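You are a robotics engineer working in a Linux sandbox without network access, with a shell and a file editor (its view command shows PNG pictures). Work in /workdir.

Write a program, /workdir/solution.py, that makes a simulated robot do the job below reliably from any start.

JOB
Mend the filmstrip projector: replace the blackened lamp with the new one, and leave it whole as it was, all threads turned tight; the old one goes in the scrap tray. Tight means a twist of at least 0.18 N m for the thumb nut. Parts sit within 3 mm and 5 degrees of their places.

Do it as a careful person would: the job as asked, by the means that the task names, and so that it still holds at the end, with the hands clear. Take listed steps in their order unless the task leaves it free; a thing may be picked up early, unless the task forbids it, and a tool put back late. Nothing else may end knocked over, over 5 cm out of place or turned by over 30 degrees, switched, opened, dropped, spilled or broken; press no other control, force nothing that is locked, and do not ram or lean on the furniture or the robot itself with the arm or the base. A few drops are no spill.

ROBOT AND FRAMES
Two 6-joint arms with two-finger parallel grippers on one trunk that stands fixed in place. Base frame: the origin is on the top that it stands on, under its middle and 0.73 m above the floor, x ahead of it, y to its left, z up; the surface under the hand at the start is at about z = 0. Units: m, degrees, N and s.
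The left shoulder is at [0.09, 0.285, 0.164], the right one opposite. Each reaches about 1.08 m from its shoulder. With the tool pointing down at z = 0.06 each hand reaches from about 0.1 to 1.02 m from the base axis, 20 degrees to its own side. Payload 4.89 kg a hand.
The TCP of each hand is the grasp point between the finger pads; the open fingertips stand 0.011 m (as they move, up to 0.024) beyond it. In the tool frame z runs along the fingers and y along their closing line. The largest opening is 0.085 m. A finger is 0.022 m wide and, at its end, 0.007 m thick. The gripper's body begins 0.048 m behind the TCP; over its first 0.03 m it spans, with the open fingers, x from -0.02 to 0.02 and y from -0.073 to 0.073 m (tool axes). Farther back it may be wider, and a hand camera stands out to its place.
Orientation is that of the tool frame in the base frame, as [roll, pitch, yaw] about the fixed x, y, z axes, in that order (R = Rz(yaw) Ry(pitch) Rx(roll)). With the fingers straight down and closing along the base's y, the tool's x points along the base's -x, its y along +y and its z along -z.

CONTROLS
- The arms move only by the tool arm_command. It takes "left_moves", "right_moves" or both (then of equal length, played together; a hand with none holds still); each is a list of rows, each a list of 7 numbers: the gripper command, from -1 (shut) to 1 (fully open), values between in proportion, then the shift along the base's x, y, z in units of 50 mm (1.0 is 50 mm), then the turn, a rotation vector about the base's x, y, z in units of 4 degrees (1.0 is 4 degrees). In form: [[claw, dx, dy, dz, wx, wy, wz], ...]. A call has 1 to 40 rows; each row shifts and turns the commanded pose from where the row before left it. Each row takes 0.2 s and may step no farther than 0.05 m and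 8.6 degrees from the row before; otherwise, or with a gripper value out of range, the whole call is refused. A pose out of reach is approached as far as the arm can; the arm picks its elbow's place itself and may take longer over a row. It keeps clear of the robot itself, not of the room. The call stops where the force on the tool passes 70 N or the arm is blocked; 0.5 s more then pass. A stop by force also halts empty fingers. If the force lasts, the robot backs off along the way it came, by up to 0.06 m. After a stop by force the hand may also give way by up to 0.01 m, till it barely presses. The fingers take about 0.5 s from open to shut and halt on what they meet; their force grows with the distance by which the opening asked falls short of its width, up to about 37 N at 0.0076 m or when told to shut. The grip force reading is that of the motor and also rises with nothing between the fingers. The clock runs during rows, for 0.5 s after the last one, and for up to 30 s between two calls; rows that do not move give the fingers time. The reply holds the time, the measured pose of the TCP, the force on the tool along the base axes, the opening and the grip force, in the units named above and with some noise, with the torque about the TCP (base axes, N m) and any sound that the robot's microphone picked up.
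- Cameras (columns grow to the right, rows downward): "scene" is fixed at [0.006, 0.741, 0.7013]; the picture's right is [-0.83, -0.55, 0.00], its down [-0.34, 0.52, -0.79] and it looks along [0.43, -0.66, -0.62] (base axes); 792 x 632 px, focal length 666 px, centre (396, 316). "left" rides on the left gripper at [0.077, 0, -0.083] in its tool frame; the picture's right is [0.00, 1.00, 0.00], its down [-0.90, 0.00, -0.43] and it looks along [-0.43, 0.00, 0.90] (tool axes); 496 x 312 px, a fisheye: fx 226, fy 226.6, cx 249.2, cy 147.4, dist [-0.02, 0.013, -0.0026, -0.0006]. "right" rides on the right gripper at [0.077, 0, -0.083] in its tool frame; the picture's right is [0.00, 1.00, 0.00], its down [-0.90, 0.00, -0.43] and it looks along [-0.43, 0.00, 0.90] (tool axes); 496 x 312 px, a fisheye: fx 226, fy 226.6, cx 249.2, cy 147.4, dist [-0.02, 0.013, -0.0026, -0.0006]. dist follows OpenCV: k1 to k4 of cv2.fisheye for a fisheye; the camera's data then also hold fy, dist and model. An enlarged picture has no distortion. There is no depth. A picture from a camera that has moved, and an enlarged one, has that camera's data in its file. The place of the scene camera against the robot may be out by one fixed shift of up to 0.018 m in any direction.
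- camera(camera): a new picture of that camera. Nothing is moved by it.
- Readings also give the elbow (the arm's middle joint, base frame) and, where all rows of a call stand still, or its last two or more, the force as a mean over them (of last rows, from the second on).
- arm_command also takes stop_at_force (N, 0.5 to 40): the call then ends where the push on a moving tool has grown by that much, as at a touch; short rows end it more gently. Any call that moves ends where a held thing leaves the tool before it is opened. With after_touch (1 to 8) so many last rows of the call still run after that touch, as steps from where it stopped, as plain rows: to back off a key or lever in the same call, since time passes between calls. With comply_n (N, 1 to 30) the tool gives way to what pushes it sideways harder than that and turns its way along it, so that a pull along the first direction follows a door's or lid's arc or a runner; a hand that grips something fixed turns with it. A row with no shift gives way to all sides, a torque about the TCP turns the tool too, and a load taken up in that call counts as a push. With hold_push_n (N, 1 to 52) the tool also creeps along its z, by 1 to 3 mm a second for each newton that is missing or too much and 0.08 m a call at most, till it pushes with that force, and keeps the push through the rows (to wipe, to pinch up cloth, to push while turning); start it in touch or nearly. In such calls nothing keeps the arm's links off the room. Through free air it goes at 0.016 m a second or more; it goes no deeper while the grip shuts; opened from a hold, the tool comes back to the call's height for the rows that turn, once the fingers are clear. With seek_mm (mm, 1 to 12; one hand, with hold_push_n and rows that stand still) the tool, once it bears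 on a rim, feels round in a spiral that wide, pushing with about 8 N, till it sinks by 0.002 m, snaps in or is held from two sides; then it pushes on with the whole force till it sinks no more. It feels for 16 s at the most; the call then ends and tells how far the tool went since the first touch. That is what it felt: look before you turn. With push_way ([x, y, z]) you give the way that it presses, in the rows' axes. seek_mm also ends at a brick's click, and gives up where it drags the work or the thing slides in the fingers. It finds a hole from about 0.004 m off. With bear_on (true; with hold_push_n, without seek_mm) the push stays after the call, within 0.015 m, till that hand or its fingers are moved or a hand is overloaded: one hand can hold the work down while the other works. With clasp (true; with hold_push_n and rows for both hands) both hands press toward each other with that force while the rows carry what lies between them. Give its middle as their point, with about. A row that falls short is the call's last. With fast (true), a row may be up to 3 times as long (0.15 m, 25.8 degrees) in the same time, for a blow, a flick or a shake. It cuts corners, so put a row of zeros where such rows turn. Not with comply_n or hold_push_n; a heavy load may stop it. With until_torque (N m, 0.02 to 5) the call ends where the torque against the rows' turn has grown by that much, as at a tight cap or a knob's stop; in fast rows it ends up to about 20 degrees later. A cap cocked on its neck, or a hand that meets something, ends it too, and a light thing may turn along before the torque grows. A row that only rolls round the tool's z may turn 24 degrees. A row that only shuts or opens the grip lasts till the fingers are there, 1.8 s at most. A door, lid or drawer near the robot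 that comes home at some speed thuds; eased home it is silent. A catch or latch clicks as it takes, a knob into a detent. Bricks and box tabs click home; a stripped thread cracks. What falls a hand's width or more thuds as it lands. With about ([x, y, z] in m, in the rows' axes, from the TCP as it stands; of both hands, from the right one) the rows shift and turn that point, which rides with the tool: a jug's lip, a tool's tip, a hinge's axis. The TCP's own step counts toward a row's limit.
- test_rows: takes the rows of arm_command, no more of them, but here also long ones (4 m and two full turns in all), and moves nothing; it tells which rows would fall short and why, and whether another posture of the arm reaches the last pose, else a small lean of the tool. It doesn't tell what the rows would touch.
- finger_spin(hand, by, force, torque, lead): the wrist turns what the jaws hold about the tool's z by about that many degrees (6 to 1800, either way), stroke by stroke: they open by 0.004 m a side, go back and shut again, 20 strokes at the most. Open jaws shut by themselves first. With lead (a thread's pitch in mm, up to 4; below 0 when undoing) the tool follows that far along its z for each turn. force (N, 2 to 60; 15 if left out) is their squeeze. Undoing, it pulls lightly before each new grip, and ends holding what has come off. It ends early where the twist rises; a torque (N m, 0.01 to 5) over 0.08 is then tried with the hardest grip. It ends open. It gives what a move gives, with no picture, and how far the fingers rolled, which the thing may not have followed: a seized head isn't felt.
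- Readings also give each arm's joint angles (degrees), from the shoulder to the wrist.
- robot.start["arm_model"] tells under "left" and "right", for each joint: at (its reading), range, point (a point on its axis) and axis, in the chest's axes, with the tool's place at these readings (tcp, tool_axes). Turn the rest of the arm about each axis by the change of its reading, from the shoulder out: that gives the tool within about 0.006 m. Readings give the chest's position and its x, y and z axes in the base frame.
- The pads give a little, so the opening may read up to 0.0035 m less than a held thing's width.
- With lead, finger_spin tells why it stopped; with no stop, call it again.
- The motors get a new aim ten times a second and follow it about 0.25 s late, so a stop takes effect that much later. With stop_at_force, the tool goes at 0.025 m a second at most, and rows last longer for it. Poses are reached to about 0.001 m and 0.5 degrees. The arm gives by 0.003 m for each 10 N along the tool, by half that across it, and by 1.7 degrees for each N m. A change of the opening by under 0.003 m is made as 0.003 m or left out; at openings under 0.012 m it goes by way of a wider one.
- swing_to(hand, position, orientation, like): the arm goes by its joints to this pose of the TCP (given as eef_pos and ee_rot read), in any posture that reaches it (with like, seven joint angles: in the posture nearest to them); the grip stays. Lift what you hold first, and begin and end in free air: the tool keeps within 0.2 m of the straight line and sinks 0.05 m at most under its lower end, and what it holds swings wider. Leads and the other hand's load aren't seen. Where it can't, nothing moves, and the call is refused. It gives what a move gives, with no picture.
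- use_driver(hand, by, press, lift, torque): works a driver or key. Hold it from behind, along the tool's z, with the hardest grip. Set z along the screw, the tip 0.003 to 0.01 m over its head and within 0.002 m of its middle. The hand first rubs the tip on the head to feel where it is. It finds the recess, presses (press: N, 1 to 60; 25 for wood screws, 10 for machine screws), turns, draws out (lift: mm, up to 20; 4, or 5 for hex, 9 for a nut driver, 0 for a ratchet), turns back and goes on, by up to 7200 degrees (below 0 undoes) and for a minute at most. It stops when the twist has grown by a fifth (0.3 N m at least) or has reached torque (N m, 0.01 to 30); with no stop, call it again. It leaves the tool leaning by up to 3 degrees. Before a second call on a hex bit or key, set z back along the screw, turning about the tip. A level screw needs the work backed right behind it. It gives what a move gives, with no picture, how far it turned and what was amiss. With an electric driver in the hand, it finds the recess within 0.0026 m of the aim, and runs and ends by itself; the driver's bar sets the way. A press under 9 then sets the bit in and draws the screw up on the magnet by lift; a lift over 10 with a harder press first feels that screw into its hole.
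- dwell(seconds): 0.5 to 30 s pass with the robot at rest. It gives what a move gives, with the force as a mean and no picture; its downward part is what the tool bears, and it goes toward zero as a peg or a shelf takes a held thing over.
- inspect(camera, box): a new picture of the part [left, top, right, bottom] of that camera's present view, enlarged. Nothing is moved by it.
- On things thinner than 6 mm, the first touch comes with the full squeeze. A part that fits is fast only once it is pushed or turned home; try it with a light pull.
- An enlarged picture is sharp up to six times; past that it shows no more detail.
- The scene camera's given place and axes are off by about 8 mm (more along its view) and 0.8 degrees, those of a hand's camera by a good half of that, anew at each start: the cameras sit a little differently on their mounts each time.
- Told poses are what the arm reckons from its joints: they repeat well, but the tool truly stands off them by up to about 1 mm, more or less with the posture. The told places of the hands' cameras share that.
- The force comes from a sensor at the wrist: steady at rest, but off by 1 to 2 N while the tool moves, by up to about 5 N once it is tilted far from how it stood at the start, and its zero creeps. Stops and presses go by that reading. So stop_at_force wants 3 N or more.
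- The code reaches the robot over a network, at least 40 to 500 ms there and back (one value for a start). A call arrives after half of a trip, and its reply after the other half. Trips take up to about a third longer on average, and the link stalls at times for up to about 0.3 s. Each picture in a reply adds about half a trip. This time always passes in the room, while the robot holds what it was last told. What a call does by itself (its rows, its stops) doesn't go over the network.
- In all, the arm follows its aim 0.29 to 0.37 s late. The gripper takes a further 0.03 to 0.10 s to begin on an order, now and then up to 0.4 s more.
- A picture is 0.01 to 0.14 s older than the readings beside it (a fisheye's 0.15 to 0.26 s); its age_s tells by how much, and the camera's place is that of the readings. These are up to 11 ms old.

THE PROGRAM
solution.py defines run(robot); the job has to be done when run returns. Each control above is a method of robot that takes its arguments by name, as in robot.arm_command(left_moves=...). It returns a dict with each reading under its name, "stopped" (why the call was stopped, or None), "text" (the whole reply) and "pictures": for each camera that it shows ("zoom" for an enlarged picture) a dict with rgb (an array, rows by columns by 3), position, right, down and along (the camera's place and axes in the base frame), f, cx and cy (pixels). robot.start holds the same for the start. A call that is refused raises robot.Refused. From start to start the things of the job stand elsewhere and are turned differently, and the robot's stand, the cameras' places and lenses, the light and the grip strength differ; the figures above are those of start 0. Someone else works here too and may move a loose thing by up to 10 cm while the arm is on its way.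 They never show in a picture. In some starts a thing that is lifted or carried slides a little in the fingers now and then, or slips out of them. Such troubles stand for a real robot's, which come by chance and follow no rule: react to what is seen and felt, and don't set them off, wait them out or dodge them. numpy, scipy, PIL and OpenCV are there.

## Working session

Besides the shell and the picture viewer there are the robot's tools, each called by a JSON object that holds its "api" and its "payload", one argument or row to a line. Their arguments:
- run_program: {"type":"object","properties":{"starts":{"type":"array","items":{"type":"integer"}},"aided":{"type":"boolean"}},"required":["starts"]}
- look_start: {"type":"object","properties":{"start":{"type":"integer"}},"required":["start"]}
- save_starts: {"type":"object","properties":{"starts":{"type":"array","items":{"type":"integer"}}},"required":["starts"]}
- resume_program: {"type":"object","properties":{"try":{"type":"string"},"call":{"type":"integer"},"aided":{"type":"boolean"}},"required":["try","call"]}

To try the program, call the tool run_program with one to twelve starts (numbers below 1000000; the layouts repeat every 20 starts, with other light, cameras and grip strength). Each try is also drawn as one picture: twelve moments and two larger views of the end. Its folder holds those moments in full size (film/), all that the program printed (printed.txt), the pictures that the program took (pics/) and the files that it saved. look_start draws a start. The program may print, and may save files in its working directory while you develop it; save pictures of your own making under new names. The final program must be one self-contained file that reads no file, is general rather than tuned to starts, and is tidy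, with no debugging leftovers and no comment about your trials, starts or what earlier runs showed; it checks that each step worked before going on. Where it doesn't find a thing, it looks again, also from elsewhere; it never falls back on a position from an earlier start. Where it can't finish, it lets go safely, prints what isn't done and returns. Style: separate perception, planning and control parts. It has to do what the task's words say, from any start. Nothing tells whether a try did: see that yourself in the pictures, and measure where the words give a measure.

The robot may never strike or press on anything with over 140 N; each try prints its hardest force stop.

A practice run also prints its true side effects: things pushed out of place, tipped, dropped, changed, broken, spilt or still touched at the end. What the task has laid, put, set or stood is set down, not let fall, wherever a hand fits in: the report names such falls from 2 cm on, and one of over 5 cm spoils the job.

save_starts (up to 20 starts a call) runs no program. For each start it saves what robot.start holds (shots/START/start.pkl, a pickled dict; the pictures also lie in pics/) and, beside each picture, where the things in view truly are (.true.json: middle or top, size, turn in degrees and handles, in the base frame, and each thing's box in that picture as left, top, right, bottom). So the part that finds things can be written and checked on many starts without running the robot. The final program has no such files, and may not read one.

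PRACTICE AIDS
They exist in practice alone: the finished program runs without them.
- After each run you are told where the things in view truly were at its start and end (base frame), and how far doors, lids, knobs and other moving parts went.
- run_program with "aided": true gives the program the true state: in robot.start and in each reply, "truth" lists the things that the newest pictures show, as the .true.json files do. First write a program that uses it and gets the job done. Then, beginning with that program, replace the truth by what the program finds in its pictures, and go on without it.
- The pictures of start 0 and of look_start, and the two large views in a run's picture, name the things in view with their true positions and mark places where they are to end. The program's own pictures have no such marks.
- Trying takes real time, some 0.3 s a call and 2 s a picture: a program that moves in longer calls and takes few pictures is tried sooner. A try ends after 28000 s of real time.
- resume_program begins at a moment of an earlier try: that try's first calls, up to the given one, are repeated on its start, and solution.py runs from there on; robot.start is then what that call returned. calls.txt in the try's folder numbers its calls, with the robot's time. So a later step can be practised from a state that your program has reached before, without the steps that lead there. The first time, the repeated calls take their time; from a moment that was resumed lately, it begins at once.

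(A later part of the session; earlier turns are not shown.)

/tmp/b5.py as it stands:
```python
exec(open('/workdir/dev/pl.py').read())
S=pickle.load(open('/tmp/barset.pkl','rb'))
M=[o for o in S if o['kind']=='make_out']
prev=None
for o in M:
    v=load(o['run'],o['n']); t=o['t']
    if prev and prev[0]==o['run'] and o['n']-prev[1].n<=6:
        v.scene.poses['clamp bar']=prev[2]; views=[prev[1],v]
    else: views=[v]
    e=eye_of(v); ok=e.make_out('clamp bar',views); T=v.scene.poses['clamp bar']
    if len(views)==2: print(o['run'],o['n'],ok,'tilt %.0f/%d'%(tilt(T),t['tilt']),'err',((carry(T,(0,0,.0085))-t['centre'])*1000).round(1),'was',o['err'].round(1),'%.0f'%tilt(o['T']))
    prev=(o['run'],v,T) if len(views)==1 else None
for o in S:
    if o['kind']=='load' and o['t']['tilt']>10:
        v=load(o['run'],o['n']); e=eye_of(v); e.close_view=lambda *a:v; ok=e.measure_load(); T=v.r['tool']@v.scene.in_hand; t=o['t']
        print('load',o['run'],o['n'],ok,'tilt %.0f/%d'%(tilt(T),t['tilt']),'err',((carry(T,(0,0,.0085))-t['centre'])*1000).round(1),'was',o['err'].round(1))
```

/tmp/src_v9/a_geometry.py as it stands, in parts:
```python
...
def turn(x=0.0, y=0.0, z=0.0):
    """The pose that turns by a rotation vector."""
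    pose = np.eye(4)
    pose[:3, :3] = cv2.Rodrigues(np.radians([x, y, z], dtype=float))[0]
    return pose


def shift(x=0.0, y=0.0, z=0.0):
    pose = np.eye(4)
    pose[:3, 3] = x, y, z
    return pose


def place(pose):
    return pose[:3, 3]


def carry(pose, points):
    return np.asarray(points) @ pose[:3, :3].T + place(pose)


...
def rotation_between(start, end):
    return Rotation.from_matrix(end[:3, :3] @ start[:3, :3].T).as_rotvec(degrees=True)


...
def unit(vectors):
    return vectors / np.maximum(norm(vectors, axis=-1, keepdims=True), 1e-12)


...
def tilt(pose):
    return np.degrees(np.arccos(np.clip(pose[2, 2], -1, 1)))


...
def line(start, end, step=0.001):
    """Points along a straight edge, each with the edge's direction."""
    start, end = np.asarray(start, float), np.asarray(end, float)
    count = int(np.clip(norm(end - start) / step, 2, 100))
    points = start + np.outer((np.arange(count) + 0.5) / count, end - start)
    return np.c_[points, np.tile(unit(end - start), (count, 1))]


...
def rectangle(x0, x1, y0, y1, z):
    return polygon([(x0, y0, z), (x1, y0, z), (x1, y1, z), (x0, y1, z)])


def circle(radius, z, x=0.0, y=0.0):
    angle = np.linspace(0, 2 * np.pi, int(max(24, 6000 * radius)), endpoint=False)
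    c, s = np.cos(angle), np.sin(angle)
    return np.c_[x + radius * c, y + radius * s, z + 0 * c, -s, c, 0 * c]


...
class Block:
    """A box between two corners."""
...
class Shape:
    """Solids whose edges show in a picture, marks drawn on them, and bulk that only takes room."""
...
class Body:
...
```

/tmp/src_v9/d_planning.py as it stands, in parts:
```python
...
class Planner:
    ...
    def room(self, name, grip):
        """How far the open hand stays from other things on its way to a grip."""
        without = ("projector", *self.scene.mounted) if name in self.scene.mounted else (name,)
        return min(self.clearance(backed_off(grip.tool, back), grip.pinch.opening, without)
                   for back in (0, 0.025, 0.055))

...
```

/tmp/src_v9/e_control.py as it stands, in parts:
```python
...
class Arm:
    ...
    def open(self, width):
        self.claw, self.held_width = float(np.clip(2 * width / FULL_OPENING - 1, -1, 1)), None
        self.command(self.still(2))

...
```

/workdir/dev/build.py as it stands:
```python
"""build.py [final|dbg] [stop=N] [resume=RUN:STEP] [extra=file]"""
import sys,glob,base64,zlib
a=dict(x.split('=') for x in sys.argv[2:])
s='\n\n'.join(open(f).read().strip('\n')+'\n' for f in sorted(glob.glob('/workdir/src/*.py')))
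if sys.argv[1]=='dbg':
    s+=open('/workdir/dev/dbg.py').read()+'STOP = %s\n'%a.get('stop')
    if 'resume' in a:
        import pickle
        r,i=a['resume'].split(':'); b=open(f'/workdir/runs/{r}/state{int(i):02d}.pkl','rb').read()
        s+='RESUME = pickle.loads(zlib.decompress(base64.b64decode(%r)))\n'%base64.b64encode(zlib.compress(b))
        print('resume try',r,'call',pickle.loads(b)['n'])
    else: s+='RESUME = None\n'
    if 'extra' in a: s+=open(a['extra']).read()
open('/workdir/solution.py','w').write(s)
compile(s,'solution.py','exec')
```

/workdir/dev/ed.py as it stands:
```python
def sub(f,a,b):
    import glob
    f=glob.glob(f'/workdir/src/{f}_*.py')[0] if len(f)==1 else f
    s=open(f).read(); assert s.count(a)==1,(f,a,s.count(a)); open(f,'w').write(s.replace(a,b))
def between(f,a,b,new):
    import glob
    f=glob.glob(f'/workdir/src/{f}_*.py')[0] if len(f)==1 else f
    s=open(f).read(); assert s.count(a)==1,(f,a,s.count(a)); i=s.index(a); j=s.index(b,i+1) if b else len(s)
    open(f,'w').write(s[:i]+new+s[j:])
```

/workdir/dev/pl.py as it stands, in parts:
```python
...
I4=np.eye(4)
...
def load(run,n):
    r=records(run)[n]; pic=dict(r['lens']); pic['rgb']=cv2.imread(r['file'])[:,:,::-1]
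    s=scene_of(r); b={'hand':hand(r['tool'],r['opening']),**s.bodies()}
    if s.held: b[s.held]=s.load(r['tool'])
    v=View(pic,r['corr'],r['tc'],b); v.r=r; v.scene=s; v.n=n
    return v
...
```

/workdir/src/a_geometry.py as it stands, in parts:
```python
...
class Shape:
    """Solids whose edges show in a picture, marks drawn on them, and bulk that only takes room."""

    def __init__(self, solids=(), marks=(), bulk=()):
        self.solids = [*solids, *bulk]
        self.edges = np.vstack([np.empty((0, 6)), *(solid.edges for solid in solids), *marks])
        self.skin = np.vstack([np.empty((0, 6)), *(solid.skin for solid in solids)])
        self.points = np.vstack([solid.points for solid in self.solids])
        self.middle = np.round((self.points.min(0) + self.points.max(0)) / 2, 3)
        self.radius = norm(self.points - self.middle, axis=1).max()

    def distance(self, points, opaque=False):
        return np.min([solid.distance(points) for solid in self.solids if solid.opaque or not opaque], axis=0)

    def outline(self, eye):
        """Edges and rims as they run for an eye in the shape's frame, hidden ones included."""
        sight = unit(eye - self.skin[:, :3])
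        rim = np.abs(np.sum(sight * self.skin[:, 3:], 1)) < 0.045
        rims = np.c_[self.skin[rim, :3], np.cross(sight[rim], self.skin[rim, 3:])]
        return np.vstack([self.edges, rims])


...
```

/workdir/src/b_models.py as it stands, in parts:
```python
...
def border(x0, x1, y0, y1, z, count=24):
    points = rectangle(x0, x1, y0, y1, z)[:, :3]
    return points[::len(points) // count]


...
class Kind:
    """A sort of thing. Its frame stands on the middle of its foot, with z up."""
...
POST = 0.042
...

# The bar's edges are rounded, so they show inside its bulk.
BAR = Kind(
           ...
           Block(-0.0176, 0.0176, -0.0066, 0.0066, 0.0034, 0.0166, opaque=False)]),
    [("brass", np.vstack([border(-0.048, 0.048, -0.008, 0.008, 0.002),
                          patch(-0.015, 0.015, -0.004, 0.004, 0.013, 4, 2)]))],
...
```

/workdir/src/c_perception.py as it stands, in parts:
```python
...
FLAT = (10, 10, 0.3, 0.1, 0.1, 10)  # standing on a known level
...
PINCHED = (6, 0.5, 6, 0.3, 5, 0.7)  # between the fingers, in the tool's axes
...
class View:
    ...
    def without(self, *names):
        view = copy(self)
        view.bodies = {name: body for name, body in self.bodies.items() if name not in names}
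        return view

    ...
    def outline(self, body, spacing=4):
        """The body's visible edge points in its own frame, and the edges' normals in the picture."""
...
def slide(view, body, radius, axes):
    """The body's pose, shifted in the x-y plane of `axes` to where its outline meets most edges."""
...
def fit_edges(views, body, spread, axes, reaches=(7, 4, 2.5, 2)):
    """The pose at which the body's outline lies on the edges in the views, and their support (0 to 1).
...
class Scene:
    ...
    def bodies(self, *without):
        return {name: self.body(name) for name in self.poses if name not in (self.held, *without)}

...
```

View /workdir/runs/043_start3000/film.png

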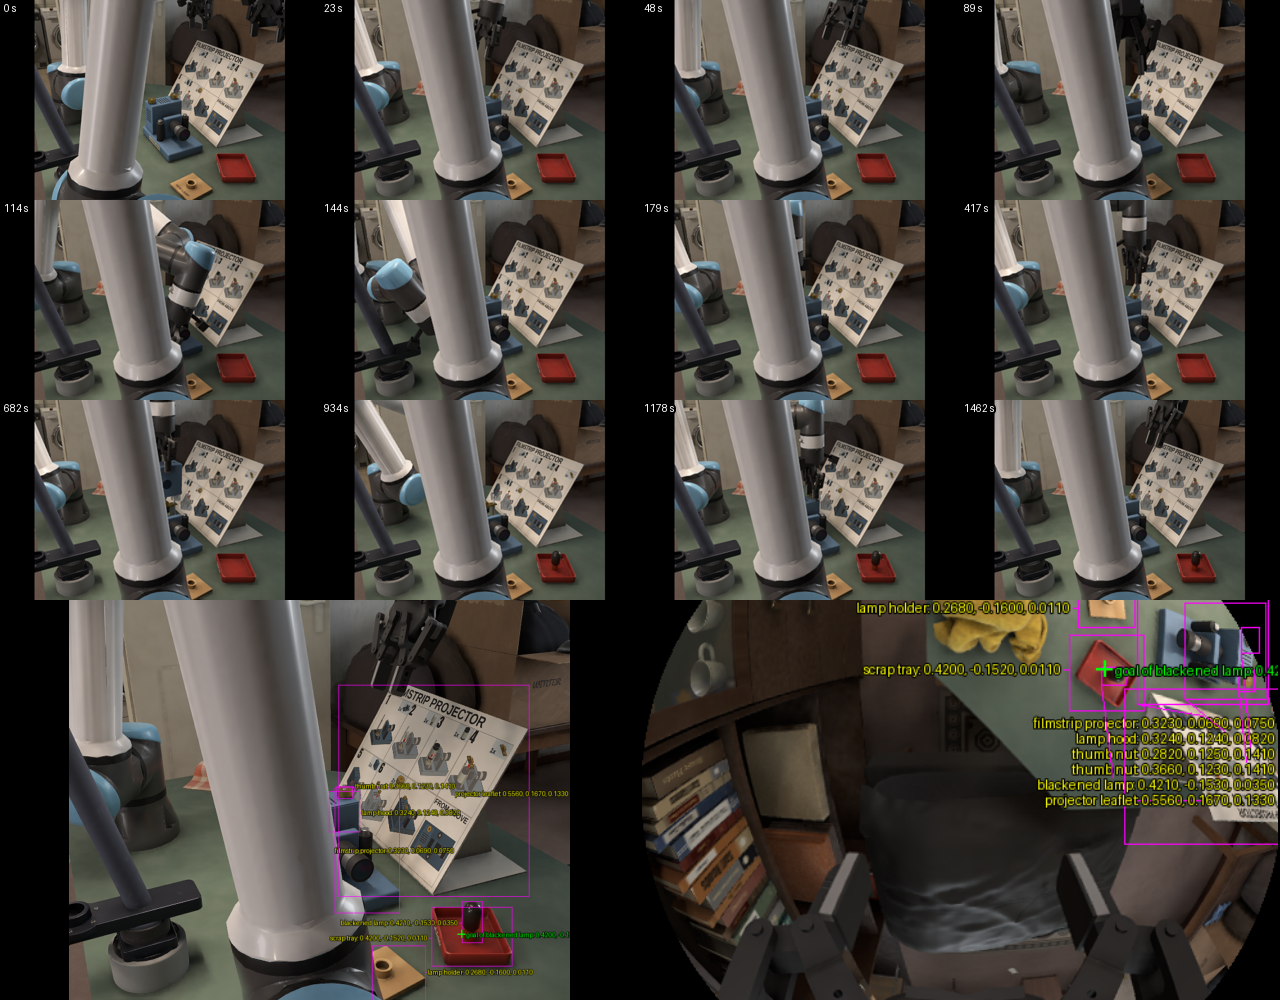

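```bash
cd /workdir; ls runs/043_start3009/pics/*.png | sed 's/.*\///' | tr '\n' ' ' | tail -c 1500; echo; cat dev/mont.py; sed -n '300,400p' runs/043_start3009/calls.txt | awk '{printf "%s:%s:%s ", $1,$2,substr($4,1,4)}'
```

```text
.png 168_zoom.png 173_left.png 174_zoom.png 175_zoom.png 180_zoom.png 188_zoom.png 198_zoom.png 201_left.png 203_zoom.png 208_zoom.png 212_left.png 213_zoom.png 214_zoom.png 220_zoom.png 223_left.png 225_zoom.png 230_zoom.png 234_left.png 235_zoom.png 236_zoom.png 241_zoom.png 244_left.png 247_zoom.png 252_zoom.png 256_left.png 257_zoom.png 258_zoom.png 263_zoom.png 266_left.png 268_zoom.png 273_zoom.png 278_left.png 280_zoom.png 281_zoom.png 289_zoom.png 292_left.png 294_zoom.png 295_zoom.png 300_zoom.png 305_left.png 307_zoom.png 312_zoom.png 315_left.png 316_zoom.png 317_zoom.png 320_zoom.png 321_zoom.png 332_zoom.png 336_left.png 338_zoom.png 343_zoom.png 346_left.png 347_zoom.png 348_zoom.png 351_zoom.png 352_zoom.png 359_zoom.png 364_left.png 366_zoom.png 371_zoom.png 374_left.png 375_zoom.png 376_zoom.png 379_zoom.png 380_zoom.png 397_zoom.png 398_left.png 399_zoom.png 402_left.png 404_zoom.png 405_zoom.png 408_zoom.png 409_zoom.png 416_zoom.png 420_left.png 422_zoom.png 428_zoom.png 431_left.png 432_zoom.png 433_zoom.png 436_zoom.png 437_zoom.png 444_zoom.png 448_left.png 450_zoom.png 455_zoom.png 458_left.png 459_zoom.png 460_zoom.png 464_zoom.png 465_zoom.png 472_zoom.png 476_zoom.png 479_zoom.png 482_zoom.png 485_zoom.png 490_left.png 492_zoom.png 497_zoom.png 500_left.png 501_zoom.png 502_zoom.png 505_zoom.png 506_zoom.png 513_zoom.png 516_zoom.png 520_zoom.png 523_zoom.png 526_zoom.png 529_zoom.png 530_zoom.png 533_zoom.png 534_zoom.png 535_zoom.png 536_zoom.png 
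import cv2,sys,glob,numpy as np,os
def mont(fs,out,cols=3,W=528,H=None):
    ims=[cv2.imread(f) for f in fs]
    H=H or max(int(i.shape[0]*W/i.shape[1]) for i in ims)
    ts=[]
    for f,i in zip(fs,ims):
        s=min(W/i.shape[1],H/i.shape[0]); i=cv2.resize(i,None,fx=s,fy=s,interpolation=cv2.INTER_AREA if s<1 else cv2.INTER_CUBIC)
        t=np.zeros((H,W,3),np.uint8); t[:i.shape[0],:i.shape[1]]=i[:H,:W]
        cv2.putText(t,os.path.basename(f)[:-4],(3,14),0,0.5,(0,255,255),1); ts.append(t)
    while len(ts)%cols: ts.append(np.zeros_like(ts[0]))
    cv2.imwrite(out,np.vstack([np.hstack(ts[i:i+cols]) for i in range(0,len(ts),cols)]))
if __name__=='__main__':
    run=sys.argv[1]; d=sorted(glob.glob(f'/workdir/runs/{run}*'))[0]
    cols=int(sys.argv[2]); W=int(sys.argv[3])
    if len(sys.argv)>4: fs=sum([sorted(glob.glob(f'{d}/pics/{int(a):03d}_*.png')) if a.isdigit() else sorted(glob.glob(f'{d}/{a}')) for a in sys.argv[4:]],[])
    else: fs=[f for f in sorted(glob.glob(d+'/pics/*.png')) if '000_' not in f]
    mont(fs,'/workdir/pics/a.png',cols,W)
300:809.8:arm_ 301:811.9:arm_ 302:811.9:came 303:813.7:arm_ 304:813.8:insp 305:815.6:arm_ 306:818.1:arm_ 307:819.6:arm_ 308:821.5:arm_ 309:821.5:insp 310:821.9:test 311:825.6:arm_ 312:825.7:came 313:825.8:insp 314:826.5:insp 315:828.1:arm_ 316:829.6:arm_ 317:829.6:insp 318:830.3:insp 319:836.9:arm_ 320:838.2:arm_ 321:839.7:arm_ 322:840.8:arm_ 323:842.1:arm_ 324:844.4:arm_ 325:844.5:insp 326:845.9:test 327:847.2:arm_ 328:849.7:arm_ 329:849.7:came 330:851.5:arm_ 331:851.5:insp 332:853.2:arm_ 333:855.7:arm_ 334:857.0:arm_ 335:858.9:arm_ 336:859.0:insp 337:859.5:test 338:864.6:arm_ 339:864.7:came 340:864.8:insp 341:865.5:insp 342:867.2:arm_ 343:868.7:arm_ 344:868.8:insp 345:869.6:insp 346:870.9:arm_ 347:872.1:arm_ 348:873.4:arm_ 349:874.9:arm_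 350:876.1:arm_ 351:877.3:arm_ 352:878.9:arm_ 353:880.1:arm_ 354:881.2:arm_ 355:892.8:arm_ 356:894.1:arm_ 357:896.0:arm_ 358:897.9:arm_ 359:898.1:test 360:903.0:arm_ 361:903.0:insp 362:903.2:came 363:903.3:insp 364:903.7:test 365:905.0:arm_ 366:905.0:came 367:910.2:arm_ 368:910.2:insp 369:911.0:insp 370:912.6:arm_ 371:913.9:arm_ 372:914.0:insp 373:914.8:insp 374:916.0:arm_ 375:917.3:arm_ 376:920.5:arm_ 377:921.7:arm_ 378:923.0:arm_ 379:925.3:arm_ 380:925.4:insp 381:925.8:test 382:927.3:arm_ 383:930.6:arm_ 384:930.6:came 385:932.2:arm_ 386:932.2:insp 387:934.0:arm_ 388:936.5:arm_ 389:938.0:arm_ 390:939.9:arm_ 391:939.9:insp 392:940.4:test 393:946.1:arm_ 394:946.1:came 395:946.3:insp 396:947.1:insp 397:949.4:arm_ 398:950.7:arm_ 399:950.7:insp 400:951.5:insp 
```

```bash
cd /workdir; python dev/mont.py 043_start3009 4 470 371 376 379 380 399 405 408 409
```

```text
(no output)
```

View /workdir/pics/a.png

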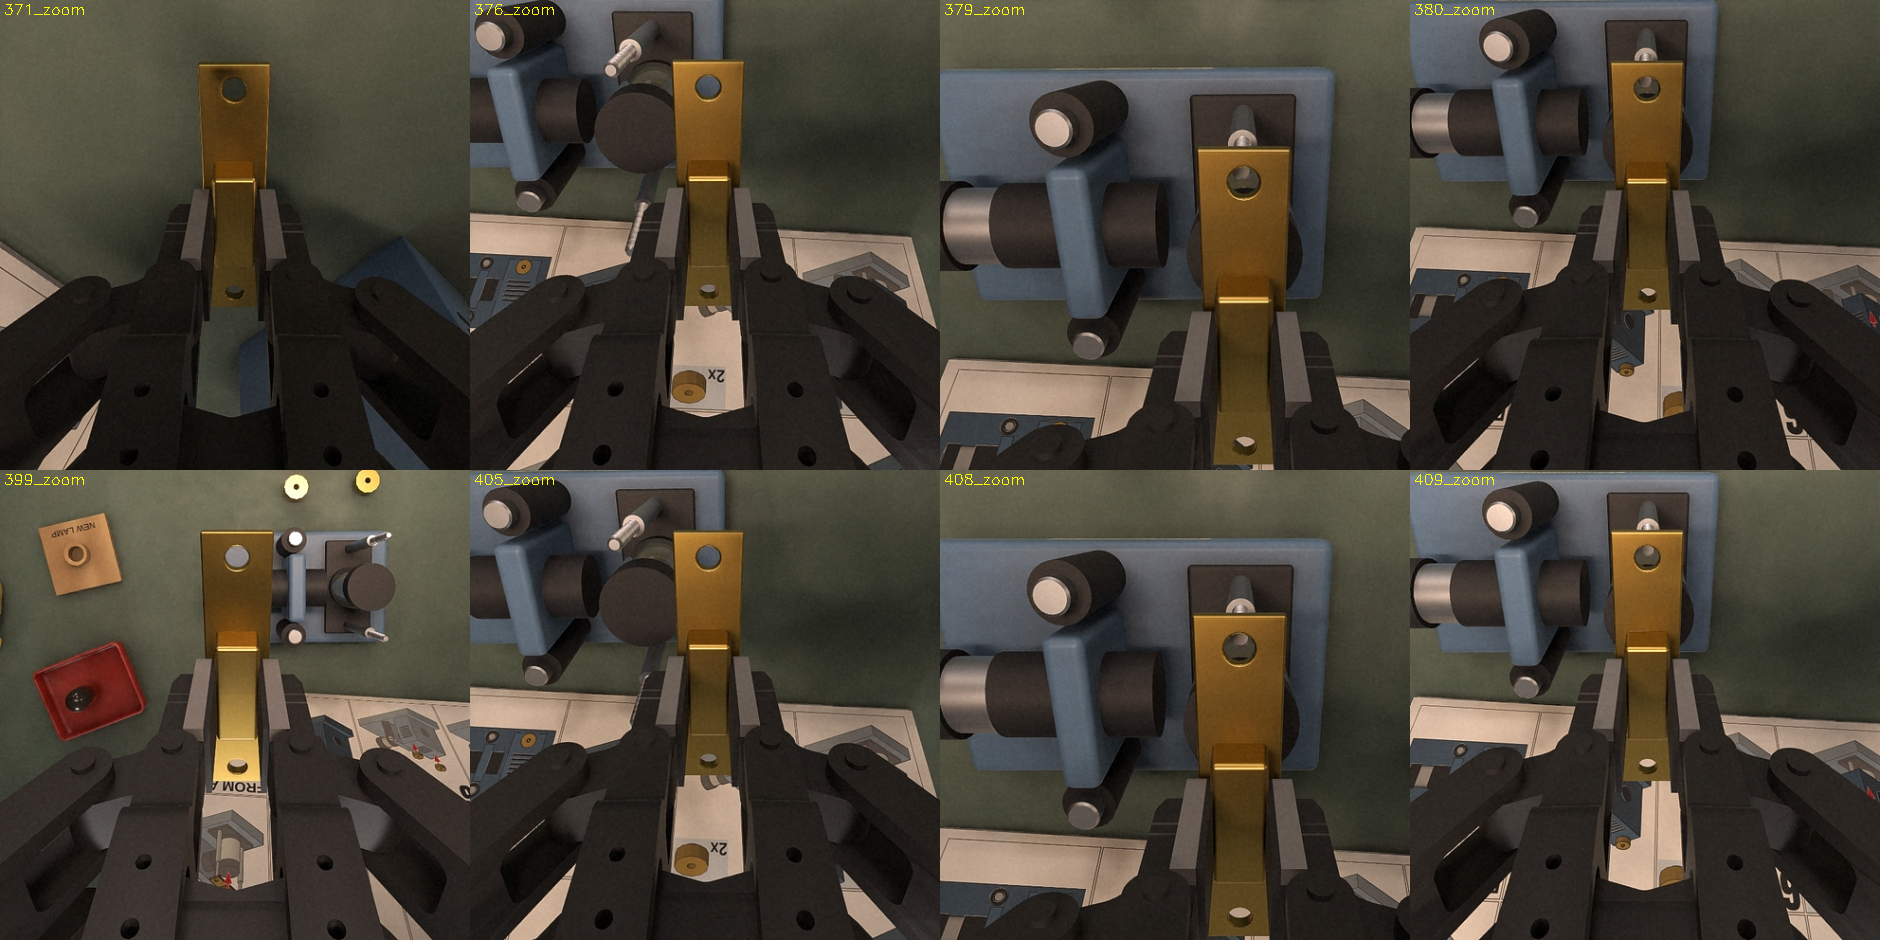

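```bash
cd /workdir; cat > dev/descents.py <<'E'
import sys,glob,re
for d in sorted(glob.glob(f'/workdir/runs/{sys.argv[1]}*')):
    L=[l.split() for l in open(d+'/calls.txt')]; L=[l for l in L if l[0].isdigit()]
    s=''.join(l[3][0] if l[3][0] in 'iacft' else '?' for l in L); t=[float(l[1]) for l in L]
    out=[]
    for m in re.finditer('ciia{2,4}ii(a+)',s):
        a,b=m.span(1); out.append('%d%s'%(b-a,'S'*sum(t[k]-t[k-1]>7.5 for k in range(a+1,b))))
    print(d.split('/')[-1],' '.join(out))
E
python dev/descents.py 043; python dev/descents.py 034; python dev/descents.py 042
```

```text
043_start3000 10 6 6 16SS 4 5
043_start3001 6 4 4
043_start3002 9 6 6 6 4 4
043_start3003 4 4
043_start3004 10 6 8 6 4 4
043_start3005 6 6 6 4
043_start3006 9 6 7 6 4 5
043_start3007 12 6 6 6 4 4
043_start3008 8 6 6 6 4 4
043_start3009 9 6 13S 6 4 4
043_start3010 9 6 6 6 4 4
043_start3011 12 6 6 6 5 4
034_start2004 
034_start2005 6 4 4
034_start2006 8 6 6 6 4 4
034_start2007 8 6 6 4 4
034_start2008 11 6 6 4 4
034_start2009 9 6 6 6 4 4
034_start2010 9 6 6 6 4 4
034_start2011 9 6 6 6 4 4
034_start2012 10 6 6 6 4 4
034_start2013 13 6 6 4 4
034_start2014 8 6 6 6 4 4
034_start2015 12 6 6 6 4 4
042_start52 9 6 6 6 4 4
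042_start53 12 6 6 6 4 4
042_start54 8 6 6 6 4 4
042_start55 9 6 6 6 4 5
042_start56 4 4
042_start57 6 6 4 5
042_start58 6 6 6 4 4
042_start59 9 6 6 6 4 4
042_start60 9 6 6 6 4 4
042_start61 9 6 6 6 4
042_start62 9 6 6 6 4 4
042_start63 10 6 6 4 4
```

```bash
cd /workdir; cat > /tmp/b7.py <<'E'
exec(open('/workdir/dev/pl.py').read())
S=pickle.load(open('/tmp/barset.pkl','rb'))
def mk(p0,p1,top,bl=17.6,bw=7,w=11,l=50,h0=None):
    h0=p0 if h0 is None else h0
    p0,p1,top,bl,bw,w,l,h0=np.array([p0,p1,top,bl,bw,w,l,h0])/1000
    return Shape([Block(-l,l,-w,w,p0,p1),Block(-bl,bl,-bw,bw,p1,top)],[circle(0.004,z,x) for x in (-POST,POST) for z in (h0,p1)],
      [Block(-0.05, 0.05, -0.011, 0.011, 0, 0.0034, opaque=False),Block(-0.0176, 0.0176, -0.0066, 0.0066, 0.0034, 0.0166, opaque=False)])
U=[(load(o['run'],o['n']).without('clamp bar'),o) for o in S if o['kind']=='load' and o['t']['tilt']<10 and o['T'][2,3]>0.13]
D=[]
for o in S:
    t=o['t']
    if 60<t['tilt']<150 and o['kind']=='measure':
        T=o['T']; T=shift(*(np.array(t['centre'])-carry(T,(0,0,.0085))))@T
        ax=np.cross([0,0,1],T[:3,2]); ax/=norm(ax); piv=shift(*t['centre']); D.append((load(o['run'],o['n']).without('clamp bar'),piv@turn(*ax*(t['tilt']-tilt(T)))@inv(piv)@T))
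def ev(p):
    sh=mk(*p); r=[]
    for v,o in U:
        tool=v.bodies['hand'].pose; P=slide(v,Body(sh,o['T']),0.008,tool); P,s=fit_edges([v],Body(sh,P),PINCHED,tool)
        r.append((s,*(place(P)-place(o['T']))*1000,*rotation_between(o['T'],P)))
    r=np.array(r); s=[fit_edges([v],Body(sh,slide(v,Body(sh,T),0.004,I4)),FLAT,I4)[1] for v,T in D]
    print(p,len(r),'up %.2f'%r[:,0].mean(),'d',r[:,1:6].mean(0).round(2),'sd',r[:,[1,3,5]].std(0).round(2),'side %.2f min %.2f'%(np.mean(s),min(s)),flush=True)
for p in eval(sys.argv[1]): ev(p)
E
python /tmp/b7.py "[(1.4,3.4,15.2),(.3,3.4,16),(.3,3.4,15.2),(1.4,3.4,16),(.3,3.4,16,17.6,7,11,50,1.4),(.3,3.4,16,17.6,7,11,49.8),(.3,3.4,16,17.6,7,10.85,50),(.3,3.4,16,17.6,7,10.9,49.9),(.3,3.4,16,17.9,7,11,50),(.3,3.1,16),(.6,3.4,15.8)]"
```

```text
(1.4, 3.4, 15.2) 28 up 0.68 d [ 0.    0.03 -0.01  0.   -0.01] sd [0.07 0.07 0.03] side 0.49 min 0.33
(0.3, 3.4, 16) 28 up 0.67 d [ 0.62  0.03 -1.15  0.   -0.69] sd [0.25 0.34 0.2 ] side 0.62 min 0.49
(0.3, 3.4, 15.2) 28 up 0.67 d [ 0.56  0.02 -0.71  0.   -0.27] sd [0.18 0.24 0.1 ] side 0.60 min 0.51
(1.4, 3.4, 16) 28 up 0.67 d [ 0.11  0.03 -0.56  0.01 -0.46] sd [0.17 0.18 0.05] side 0.49 min 0.33
(0.3, 3.4, 16, 17.6, 7, 11, 50, 1.4) 28 up 0.67 d [ 0.62  0.03 -1.15  0.   -0.69] sd [0.25 0.34 0.2 ] side 0.65 min 0.49
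(0.3, 3.4, 16, 17.6, 7, 11, 49.8) 28 up 0.67 d [ 0.4   0.02 -0.89  0.01 -0.78] sd [0.26 0.33 0.13] side 0.62 min 0.48
(0.3, 3.4, 16, 17.6, 7, 10.85, 50) 28 up 0.63 d [-0.03  0.01 -0.11  0.   -0.09] sd [0.43 0.5  0.36] side 0.62 min 0.49
(0.3, 3.4, 16, 17.6, 7, 10.9, 49.9) 28 up 0.65 d [ 0.24  0.02 -0.55  0.   -0.44] sd [0.32 0.42 0.26] side 0.63 min 0.48
(0.3, 3.4, 16, 17.9, 7, 11, 50) 28 up 0.64 d [ 0.59  0.02 -0.96  0.01 -0.5 ] sd [0.23 0.33 0.26] side 0.62 min 0.49
(0.3, 3.1, 16) 28 up 0.66 d [ 0.49  0.03 -0.87  0.01 -0.83] sd [0.27 0.39 0.24] side 0.57 min 0.43
(0.6, 3.4, 15.8) 28 up 0.67 d [ 0.55  0.01 -0.96  0.   -0.57] sd [0.18 0.27 0.17] side 0.56 min 0.45
```

```bash
cd /workdir; python - <<'E'
s=open('/tmp/b7.py').read()
i=s.index('def mk'); j=s.index('U=[')
s=s[:i]+'''def mk(zl,zs,top,wl=11,hole=1.4,op=1.4):
    zl,zs,top,wl,hole,op=np.array([zl,zs,top,wl,hole,op])/1000
    marks=[rectangle(-.05,.05,-.011,.011,.0034),*(line((-.05,y,zl),(.05,y,zl)) for y in(-wl,wl)),*(line((x,-.011,zs),(x,.011,zs)) for x in(-.05,.05)),
       *(line((x,y,op),(x,y,.0034)) for x in(-.05,.05) for y in(-.011,.011)),*(circle(0.004,z,x) for x in (-POST,POST) for z in (hole,.0034))]
    return Shape([Block(-.0176,.0176,-.007,.007,.0034,top)],marks,
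      [Block(-.05,.05,-.011,.011,op,.0034),Block(-0.05, 0.05, -0.011, 0.011, 0, 0.0034, opaque=False),Block(-0.0176, 0.0176, -0.0066, 0.0066, 0.0034, 0.0166, opaque=False)])
'''+s[j:]
open('/tmp/b8.py','w').write(s)
E
python /tmp/b8.py "[(1.4,1.4,15.2),(.3,1.4,15.2),(1.4,.3,15.2),(.3,1.4,15.2,10.7),(.3,1.4,15.2,10.4),(.2,1.4,15.6,10.6),(.2,1.4,16,10.6),(.2,.3,15.2,10.6)]"
```

```text
(1.4, 1.4, 15.2) 28 up 0.63 d [ 0.29  0.04 -1.07  0.01 -0.98] sd [0.24 0.4  0.42] side 0.48 min 0.33
(0.3, 1.4, 15.2) 28 up 0.62 d [ 0.31  0.04 -1.15  0.01 -1.04] sd [0.25 0.42 0.42] side 0.56 min 0.48
(1.4, 0.3, 15.2) 28 up 0.64 d [ 0.47  0.03 -0.98  0.01 -0.68] sd [0.32 0.27 0.42] side 0.47 min 0.33
(0.3, 1.4, 15.2, 10.7) 28 up 0.62 d [ 0.34  0.05 -1.25  0.01 -1.12] sd [0.26 0.33 0.35] side 0.54 min 0.47
(0.3, 1.4, 15.2, 10.4) 28 up 0.62 d [ 0.34  0.05 -1.25  0.01 -1.13] sd [0.26 0.33 0.35] side 0.54 min 0.45
(0.2, 1.4, 15.6, 10.6) 28 up 0.64 d [ 0.2   0.03 -0.88  0.01 -0.85] sd [0.22 0.36 0.37] side 0.58 min 0.51
(0.2, 1.4, 16, 10.6) 28 up 0.65 d [ 0.17  0.03 -0.92  0.01 -0.93] sd [0.29 0.25 0.23] side 0.59 min 0.48
(0.2, 0.3, 15.2, 10.6) 28 up 0.63 d [ 0.52  0.04 -1.07  0.01 -0.73] sd [0.33 0.27 0.42] side 0.58 min 0.50
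```

```bash
cd /workdir; python - <<'E'
exec(open('dev/ed.py').read())
sub('a','''    """Solids whose edges show in a picture, marks drawn on them, and bulk that only takes room."""

    def __init__(self, solids=(), marks=(), bulk=()):
        self.solids = [*solids, *bulk]
''','''    """Solids whose edges show in a picture, marks drawn on them, and bulk that only takes room.

    `sideways` is the shape that shows instead to an eye beside or under it.
    """

    def __init__(self, solids=(), marks=(), bulk=(), sideways=None):
        self.solids, self.sideways = [*solids, *bulk], sideways
''')
sub('a','''        sight = unit(eye - self.skin[:, :3])
''','''        if self.sideways and eye[2] < abs(eye[1]):
            return self.sideways.outline(eye)
        sight = unit(eye - self.skin[:, :3])
''')
between('b','# The bar\'s edges are rounded','    [("brass", np.vstack([border(-0.048','''
def bar_shape(foot, plate, top, **more):
    return Shape([Block(-0.05, 0.05, -0.011, 0.011, foot, plate), Block(-0.0176, 0.0176, -0.007, 0.007, plate, top)],
                 [circle(0.004, z, x) for x in (-POST, POST) for z in (foot, plate)], **more)


# The bar's edges are rounded, so they show inside its bulk, and most of all from above.
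BAR = Kind(
    bar_shape(0.0014, 0.0034, 0.0152, sideways=bar_shape(0.0003, 0.0037, 0.016),
              bulk=[Block(-0.05, 0.05, -0.011, 0.011, 0, 0.0034, opaque=False),
                    Block(-0.0176, 0.0176, -0.0066, 0.0066, 0.0034, 0.0166, opaque=False)]),
''')
E
sed -n '/^HOOD = /,/^CHIMNEY/p' src/b_models.py; python - <<'E'
s=open('/tmp/b3.py').read()
i=s.index("C={"); j=s.index("\n",i)
s=s[:i]+"C={'now':BAR.shape}"+s[j:]
open('/tmp/b4.py','w').write(s)
E
python /tmp/b4.py; python /tmp/b5.py
```

```text
HOOD = Kind(
    Shape([Block(-0.055, 0.055, -0.029, 0.029, 0, 0.104)],
          [rectangle(x - 0.0015, x + 0.0015, -0.02, 0.02, 0.104) for x in 0.008 * np.arange(-2, 3)]),
    [("blue", border(-0.053, 0.053, -0.027, 0.027, 0.102)), ("blue", border(-0.053, 0.053, -0.027, 0.027, 0.002))],
    period=180, pinches=(Pinch(0.095, 0.010, 0.058, 0.080, (0, 1, 0)),))


def bar_shape(foot, plate, top, **more):
    return Shape([Block(-0.05, 0.05, -0.011, 0.011, foot, plate), Block(-0.0176, 0.0176, -0.007, 0.007, plate, top)],
                 [circle(0.004, z, x) for x in (-POST, POST) for z in (foot, plate)], **more)


# The bar's edges are rounded, so they show inside its bulk, and most of all from above.
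BAR = Kind(
    bar_shape(0.0014, 0.0034, 0.0152, sideways=bar_shape(0.0003, 0.0037, 0.016),
              bulk=[Block(-0.05, 0.05, -0.011, 0.011, 0, 0.0034, opaque=False),
                    Block(-0.0176, 0.0176, -0.0066, 0.0066, 0.0034, 0.0166, opaque=False)]),
    [("brass", np.vstack([border(-0.048, 0.048, -0.008, 0.008, 0.002),
                          patch(-0.015, 0.015, -0.004, 0.004, 0.013, 4, 2)]))],
    period=180, rests=((0, 0), (107, 0), (180, 0)), topples=((35, 0), (135, 0)),
    pinches=(Pinch(0.012, 0.0055, 0.014, 0.034, (0, 1, 0)),
             Pinch(0.012, 0.0055, 0.0356, 0.052, (1, 0, 0)),
             Pinch(0.0185, 0.0055, 0.0356, 0.052, (1, 0, 0), (0, 0.003, -0.003)),
             Pinch(0.002, 0.0025, 0.022, 0.032, (0, 1, 0)),
             Pinch(0.0083, 0.005, 0.0166, 0.028, (0, 0, 1))))

CHIMNEY = Kind(
side-load      now          n14 sup 0.65 min 0.50 err [-0.4  0.1  0.8] sd [0.6 0.5 0.8] |dlocal| [1.2 7.2 0.7] dtilt 1.6
side-make_out  now          n28 sup 0.63 min 0.52 err [-0.3 -0.5  2.6] sd [0.8 1.4 3.2] |dlocal| [0.8 3.6 1. ] dtilt 0.1
side-measure   now          n13 sup 0.65 min 0.54 err [-0.5  0.2  0. ] sd [0.5 0.6 0. ] |dlocal| [0.7 7.7 2.9] dtilt 0.0
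up-load        now          n44 sup 0.67 min 0.61 err [0.3 0.  0.6] sd [0.6 0.5 0.7] |dlocal| [0.  0.  0.1] dtilt 0.5
up-make_out    now          n16 sup 0.69 min 0.58 err [ 0.5  0.4 -0.5] sd [0.5 0.7 0.7] |dlocal| [0.1 0.1 0.4] dtilt 0.9
up-measure     now          n32 sup 0.72 min 0.68 err [ 0.4  0.3 -0.3] sd [0.5 0.5 0.4] |dlocal| [0.  0.  0.1] dtilt 0.5
up-measureM    now          n35 sup 0.71 min 0.22 err [0.  0.2 1.4] sd [0.8 0.8 7.8] |dlocal| [0.1 0.1 0. ] dtilt 0.3
038_start43 452 True tilt 3/0 err [ 1.1  0.1 -0. ] was [ 1.1  0.1 -0.5] 3
042_start52 311 True tilt 107/107 err [-0.4 -0.6  1.2] was [-0.3 -0.2  4.6] 109
042_start52 594 True tilt 107/107 err [0.5 0.2 0.3] was [-0.9  0.6 -0.4] 105
042_start52 683 True tilt 107/107 err [0.7 0.3 0.3] was [-1.3  0.4  1.1] 105
042_start52 727 True tilt 107/107 err [-0.6  0.1  0.3] was [ 0.6 -0.6 -1.1] 107
042_start52 748 True tilt 107/107 err [-0.3  0.1  0.6] was [ 0.6 -0.7 -1. ] 106
042_start52 778 True tilt 0/0 err [ 0.9  0.4 -0.5] was [ 0.9  0.4 -1. ] 0
042_start53 463 True tilt 0/0 err [ 0.3 -0.3  1.4] was [ 0.3 -0.3  0.9] 0
042_start55 470 True tilt 4/0 err [ 0.6  0.9 -0.2] was [ 0.6  0.9 -0.7] 4
042_start55 495 True tilt 0/0 err [ 0.2  0.7 -0.3] was [ 0.2  0.7 -0.8] 0
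042_start56 455 True tilt 107/107 err [-0.8  1.1  0.1] was [-2.1  0.1  1.5] 107
042_start56 486 True tilt 107/107 err [-0.2  0.4  0.3] was [-1.3 -0.8  0. ] 105
042_start56 513 True tilt 107/107 err [-0.6  1.3  0. ] was [-1.7  0.2 -0.3] 106
042_start56 561 True tilt 107/107 err [-0.6  0.3 -0.2] was [-1.5  1.6 -0.6] 105
042_start56 588 True tilt 107/107 err [-0.8  0.9  0.1] was [-0.8  1.2 -0.6] 118
042_start56 618 True tilt 0/0 err [ 0.1  1.4 -0.2] was [ 0.1  1.4 -0.7] 0
042_start59 254 True tilt 110/107 err [-0.4 -0.7  2.2] was [-0.4 -3.7  8.6] 107
042_start59 479 True tilt 107/107 err [ 0.  -0.  -0.7] was [ 1.6  0.1 -0.1] 107
042_start59 575 True tilt 109/107 err [-1.1 -0.6  2.7] was [-3.2 -3.2 16. ] 111
042_start59 664 True tilt 109/107 err [-1.1 -0.3  2.1] was [-0.8 -0.3  1.4] 118
042_start59 695 True tilt 0/0 err [-0.5 -0.5  0.7] was [-0.5 -0.5  0.2] 0
042_start61 388 True tilt 5/0 err [-0.   0.1 -0.2] was [ 0.   0.1 -0.7] 5
load 042_start52 694 True tilt 105/107 err [-0.1  0.3  0.3] was [-1.7  0.2  0.5]
load 042_start52 698 True tilt 36/37 err [-0.1  0.2  1. ] was [-0.5 -0.2 -0.5]
load 042_start52 707 True tilt 105/107 err [ 0.2  0.8 -0.4] was [-1.2  0.3  1.7]
load 042_start52 759 True tilt 112/107 err [-0.5  0.2  2.1] was [ 0.4 -1.7  9.6]
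load 042_start56 436 True tilt 178/180 err [ 0.   0.8 -1. ] was [-0.   0.8  0.6]
load 042_start56 466 True tilt 108/107 err [-1.   0.8  0.9] was [-2.  -0.4  1.5]
load 042_start56 524 True tilt 105/107 err [-1.7  0.2  0.8] was [-2.6 -0.8 -0.1]
load 042_start56 529 True tilt 35/36 err [-0.8  0.2  0.4] was [-0.8  0.1 -1.1]
load 042_start56 539 True tilt 108/107 err [-0.4  0.5  1.2] was [-2.3  0.8  0.6]
load 042_start56 599 True tilt 110/107 err [-0.6  0.3  0.5] was [-1.   0.6  0.6]
load 042_start59 369 True tilt 106/108 err [-0.8 -2.8  4.8] was [-3.8 -4.8 18.6]
load 042_start59 378 True tilt 90/91 err [-1.4 -1.   5.9] was [-3.1 -0.4 17.4]
load 042_start59 383 True tilt 90/91 err [-0.9 -0.7  6.2] was [-2.4 -0.  17.6]
load 042_start59 389 True tilt 90/91 err [-1.4 -0.3  5.9] was [-2.8  0.5 17.1]
load 042_start59 395 True tilt 90/91 err [-1.2 -0.2  6.5] was [-5.1  0.4 17.9]
load 042_start59 490 True tilt 108/107 err [-0.3 -0.2  0.5] was [ 1.2 -0.1  1. ]
load 042_start59 676 True tilt 110/107 err [-0.  -0.8  1.2] was [ 0.6  1.  -3.6]
```

```bash
cd /workdir; ls runs/043_start3000/pics/*.png | sed 's/.*\///;s/.png//' | tr '\n' ' ' | tail -c 700; echo; sed -n '395,450p' runs/043_start3000/calls.txt | awk '{printf "%s:%s:%s ", $1,$2,substr($4,1,4)}'
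```

```text
5_zoom 310_zoom 315_left 317_zoom 318_zoom 327_zoom 330_left 332_zoom 333_zoom 338_zoom 343_left 345_zoom 350_zoom 353_left 354_zoom 355_zoom 358_zoom 359_zoom 371_zoom 375_left 377_zoom 382_zoom 385_left 386_zoom 387_zoom 390_zoom 391_zoom 399_zoom 403_left 405_zoom 410_zoom 413_left 414_zoom 415_zoom 418_zoom 419_zoom 426_zoom 430_left 433_zoom 438_zoom 441_left 442_zoom 443_zoom 446_zoom 447_zoom 465_zoom 469_left 471_zoom 476_zoom 479_left 480_zoom 481_zoom 485_zoom 486_zoom 493_zoom 497_zoom 500_zoom 503_zoom 506_zoom 510_left 512_zoom 518_zoom 521_left 522_zoom 523_zoom 526_zoom 527_zoom 535_zoom 538_zoom 542_zoom 545_zoom 548_zoom 551_zoom 552_zoom 555_zoom 556_zoom 557_zoom 558_zoom 
395:938.7:arm_ 396:940.6:arm_ 397:942.6:arm_ 398:942.7:insp 399:943.2:test 400:949.0:arm_ 401:949.1:came 402:949.4:insp 403:950.5:insp 404:952.8:arm_ 405:954.4:arm_ 406:954.5:insp 407:955.8:insp 408:962.1:arm_ 409:963.5:arm_ 410:965.5:arm_ 411:966.6:arm_ 412:980.9:arm_ 413:982.2:arm_ 414:983.3:arm_ 415:989.2:arm_ 416:990.5:arm_ 417:991.6:arm_ 418:1009.0:arm_ 419:1010.3:arm_ 420:1011.6:arm_ 421:1012.8:arm_ 422:1014.1:arm_ 423:1016.5:arm_ 424:1016.6:insp 425:1018.3:test 426:1019.8:arm_ 427:1021.9:arm_ 428:1022.1:came 429:1024.2:arm_ 430:1024.3:insp 431:1026.4:arm_ 432:1028.9:arm_ 433:1030.2:arm_ 434:1032.2:arm_ 435:1032.3:insp 436:1033.1:test 437:1038.0:arm_ 438:1038.2:came 439:1038.5:insp 440:1039.3:insp 441:1041.1:arm_ 442:1042.7:arm_ 443:1042.8:insp 444:1043.9:insp 445:1045.3:arm_ 446:1046.7:arm_ 447:1048.4:arm_ 448:1049.5:arm_ 449:1114.6:fing 450:1114.7:insp 
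```

```bash
cd /workdir; python dev/mont.py 043_start3000 4 470 426 438 442 443 446 447 465 481; python - <<'E'
import json
for n in (414,418,426,442,446,447,465,480):
    j=json.load(open(f'/workdir/runs/043_start3000/pics/{n}_zoom.json')); print(n,j['position'])
E
```

```text
414 [0.2504, 0.1535, 0.2831]
418 [0.2532, 0.119, 0.279]
426 [0.2534, 0.1185, 0.2823]
442 [0.25, 0.2091, 0.3573]
446 [0.2516, 0.119, 0.3491]
447 [0.2516, 0.119, 0.3491]
465 [0.2469, 0.1258, 0.2767]
480 [0.2919, 0.1548, 0.279]
```

View /workdir/pics/a.png

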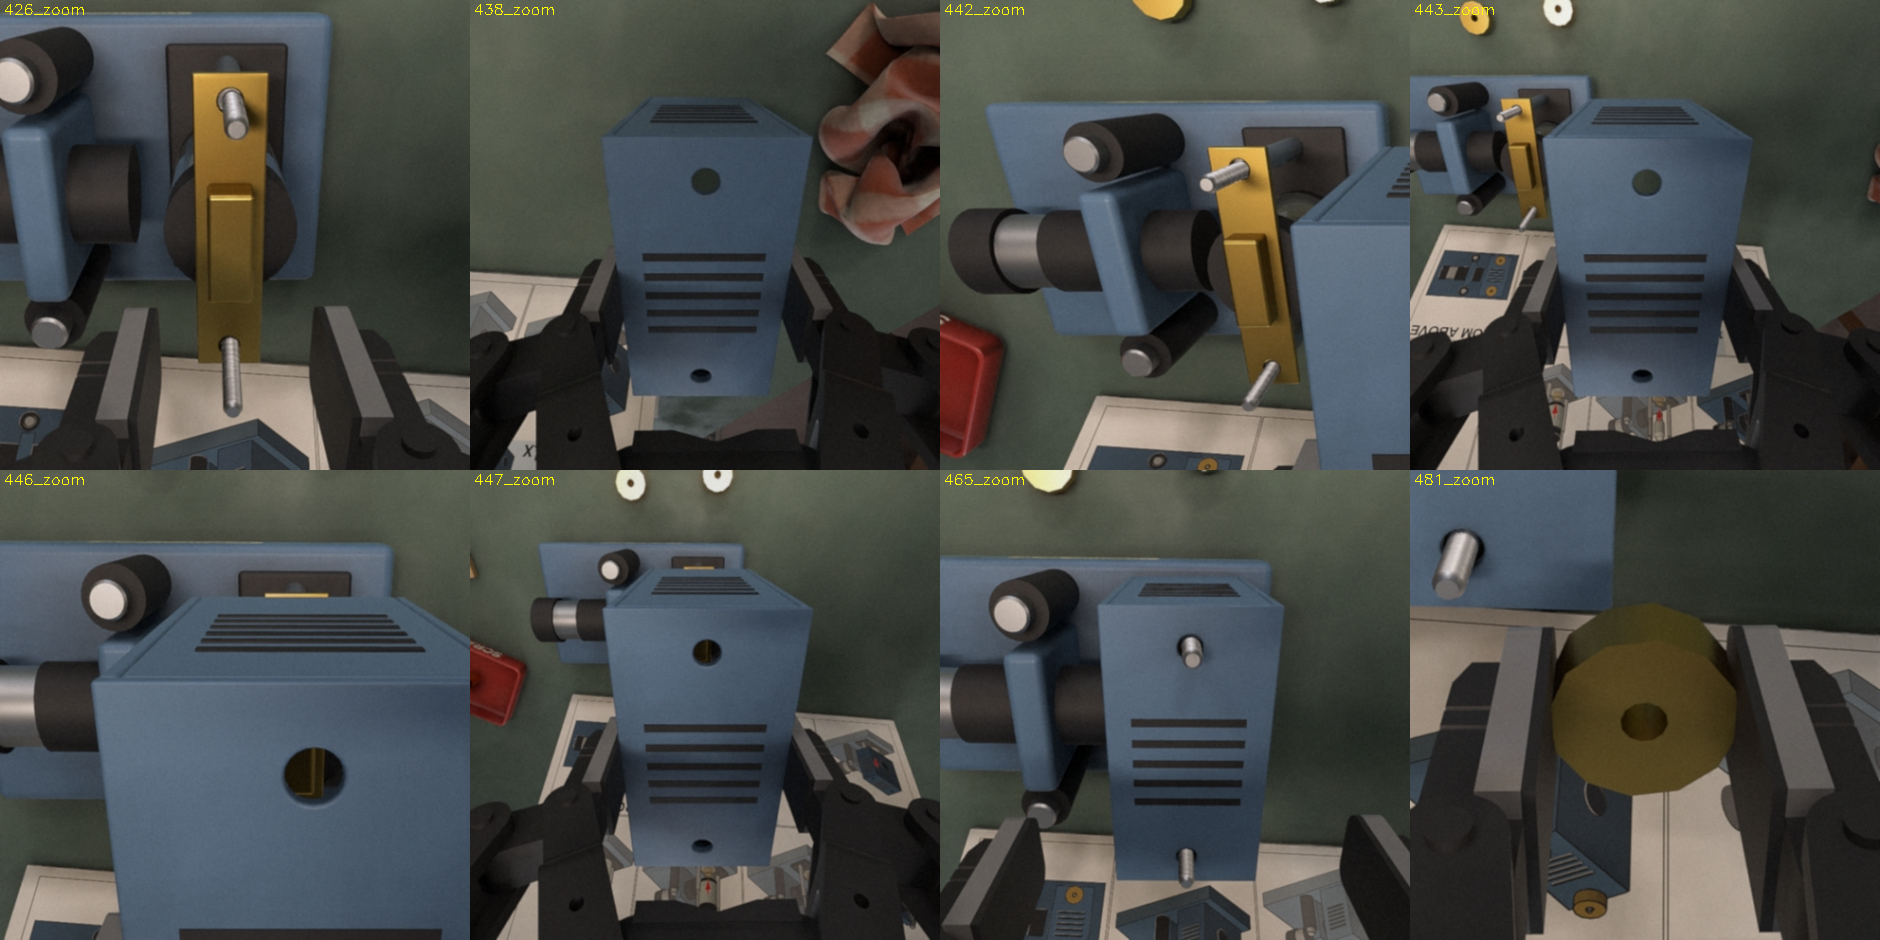

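```bash
cd /workdir; python - <<'E'
L=[l.split() for l in open('runs/043_start3004/calls.txt')]; L=[l for l in L if l[0].isdigit()]
print(''.join(l[3][0] for l in L)[:330])
E
ls runs/043_start3004/pics/*.png | sed 's/.*\///;s/.png//' | tr '\n' ' ' | head -c 1300; python dev/build.py dbg
```

```text
aaataciitaciiiitaitaitaitaitacitacitacitaiitttaiitactactactttaacaiaaaaitttttttaciaaaatacitaiitaiitttaacaiataictacitaitaittttaacaiaaaaitttttttaciaaaatacitaiitaiitttaacaiaaaaitaciaaaaitaaciiaafiaaaaafiaaaaafaaitacaiaaaaitaaciataictacitaacaiiaafiaaaaafiaaaafaaitacaiaaaaitaaciiaaaaitacaiaaaaitaaciiaaaaitacaiaaaaitaaciiaaaaitacaiaaaa
000_left 000_right 000_scene 007_left 008_zoom 010_zoom 013_left 014_zoom 015_zoom 016_zoom 018_zoom 021_zoom 025_zoom 029_zoom 033_zoom 037_left 038_zoom 041_left 042_zoom 045_left 046_zoom 050_zoom 051_zoom 057_zoom 058_zoom 063_left 066_left 070_left 077_left 079_zoom 085_zoom 095_left 096_zoom 105_left 106_zoom 109_zoom 110_zoom 114_zoom 115_zoom 122_left 124_zoom 129_zoom 130_left 133_left 134_zoom 138_zoom 141_zoom 149_left 151_zoom 157_zoom 167_left 168_zoom 176_left 177_zoom 180_zoom 181_zoom 184_zoom 185_zoom 192_left 194_zoom 200_zoom 204_left 205_zoom 210_zoom 215_left 216_zoom 217_zoom 222_zoom 230_zoom 240_zoom 243_left 245_zoom 250_zoom 254_left 255_zoom 260_zoom 261_left 264_left 265_zoom 269_left 271_zoom 272_zoom 277_zoom 285_zoom 294_zoom 297_left 299_zoom 304_zoom 308_left 309_zoom 310_zoom 315_zoom 319_left 321_zoom 326_zoom 330_left 331_zoom 332_zoom 337_zoom 340_left 342_zoom 348_zoom 352_left 353_zoom 354_zoom 359_zoom 362_left 364_zoom 369_zoom 373_left 375_zoom 376_zoom 386_zoom 389_left 391_zoom 392_zoom 397_zoom 401_left 403_zoom 409_zoom 412_left 413_zoom 414_zoom 417_zoom 418_zoom 429_zoom 433_left 436_zoom 441_zoom 444_left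 445_zoom 446_zoom 449_zoom 450_zoom 457_zoom 461_left 463_zoom 469_zoom 472_left 473_zoom 474_zoom 477_zoom 478_zoom 487_zoom 49
```

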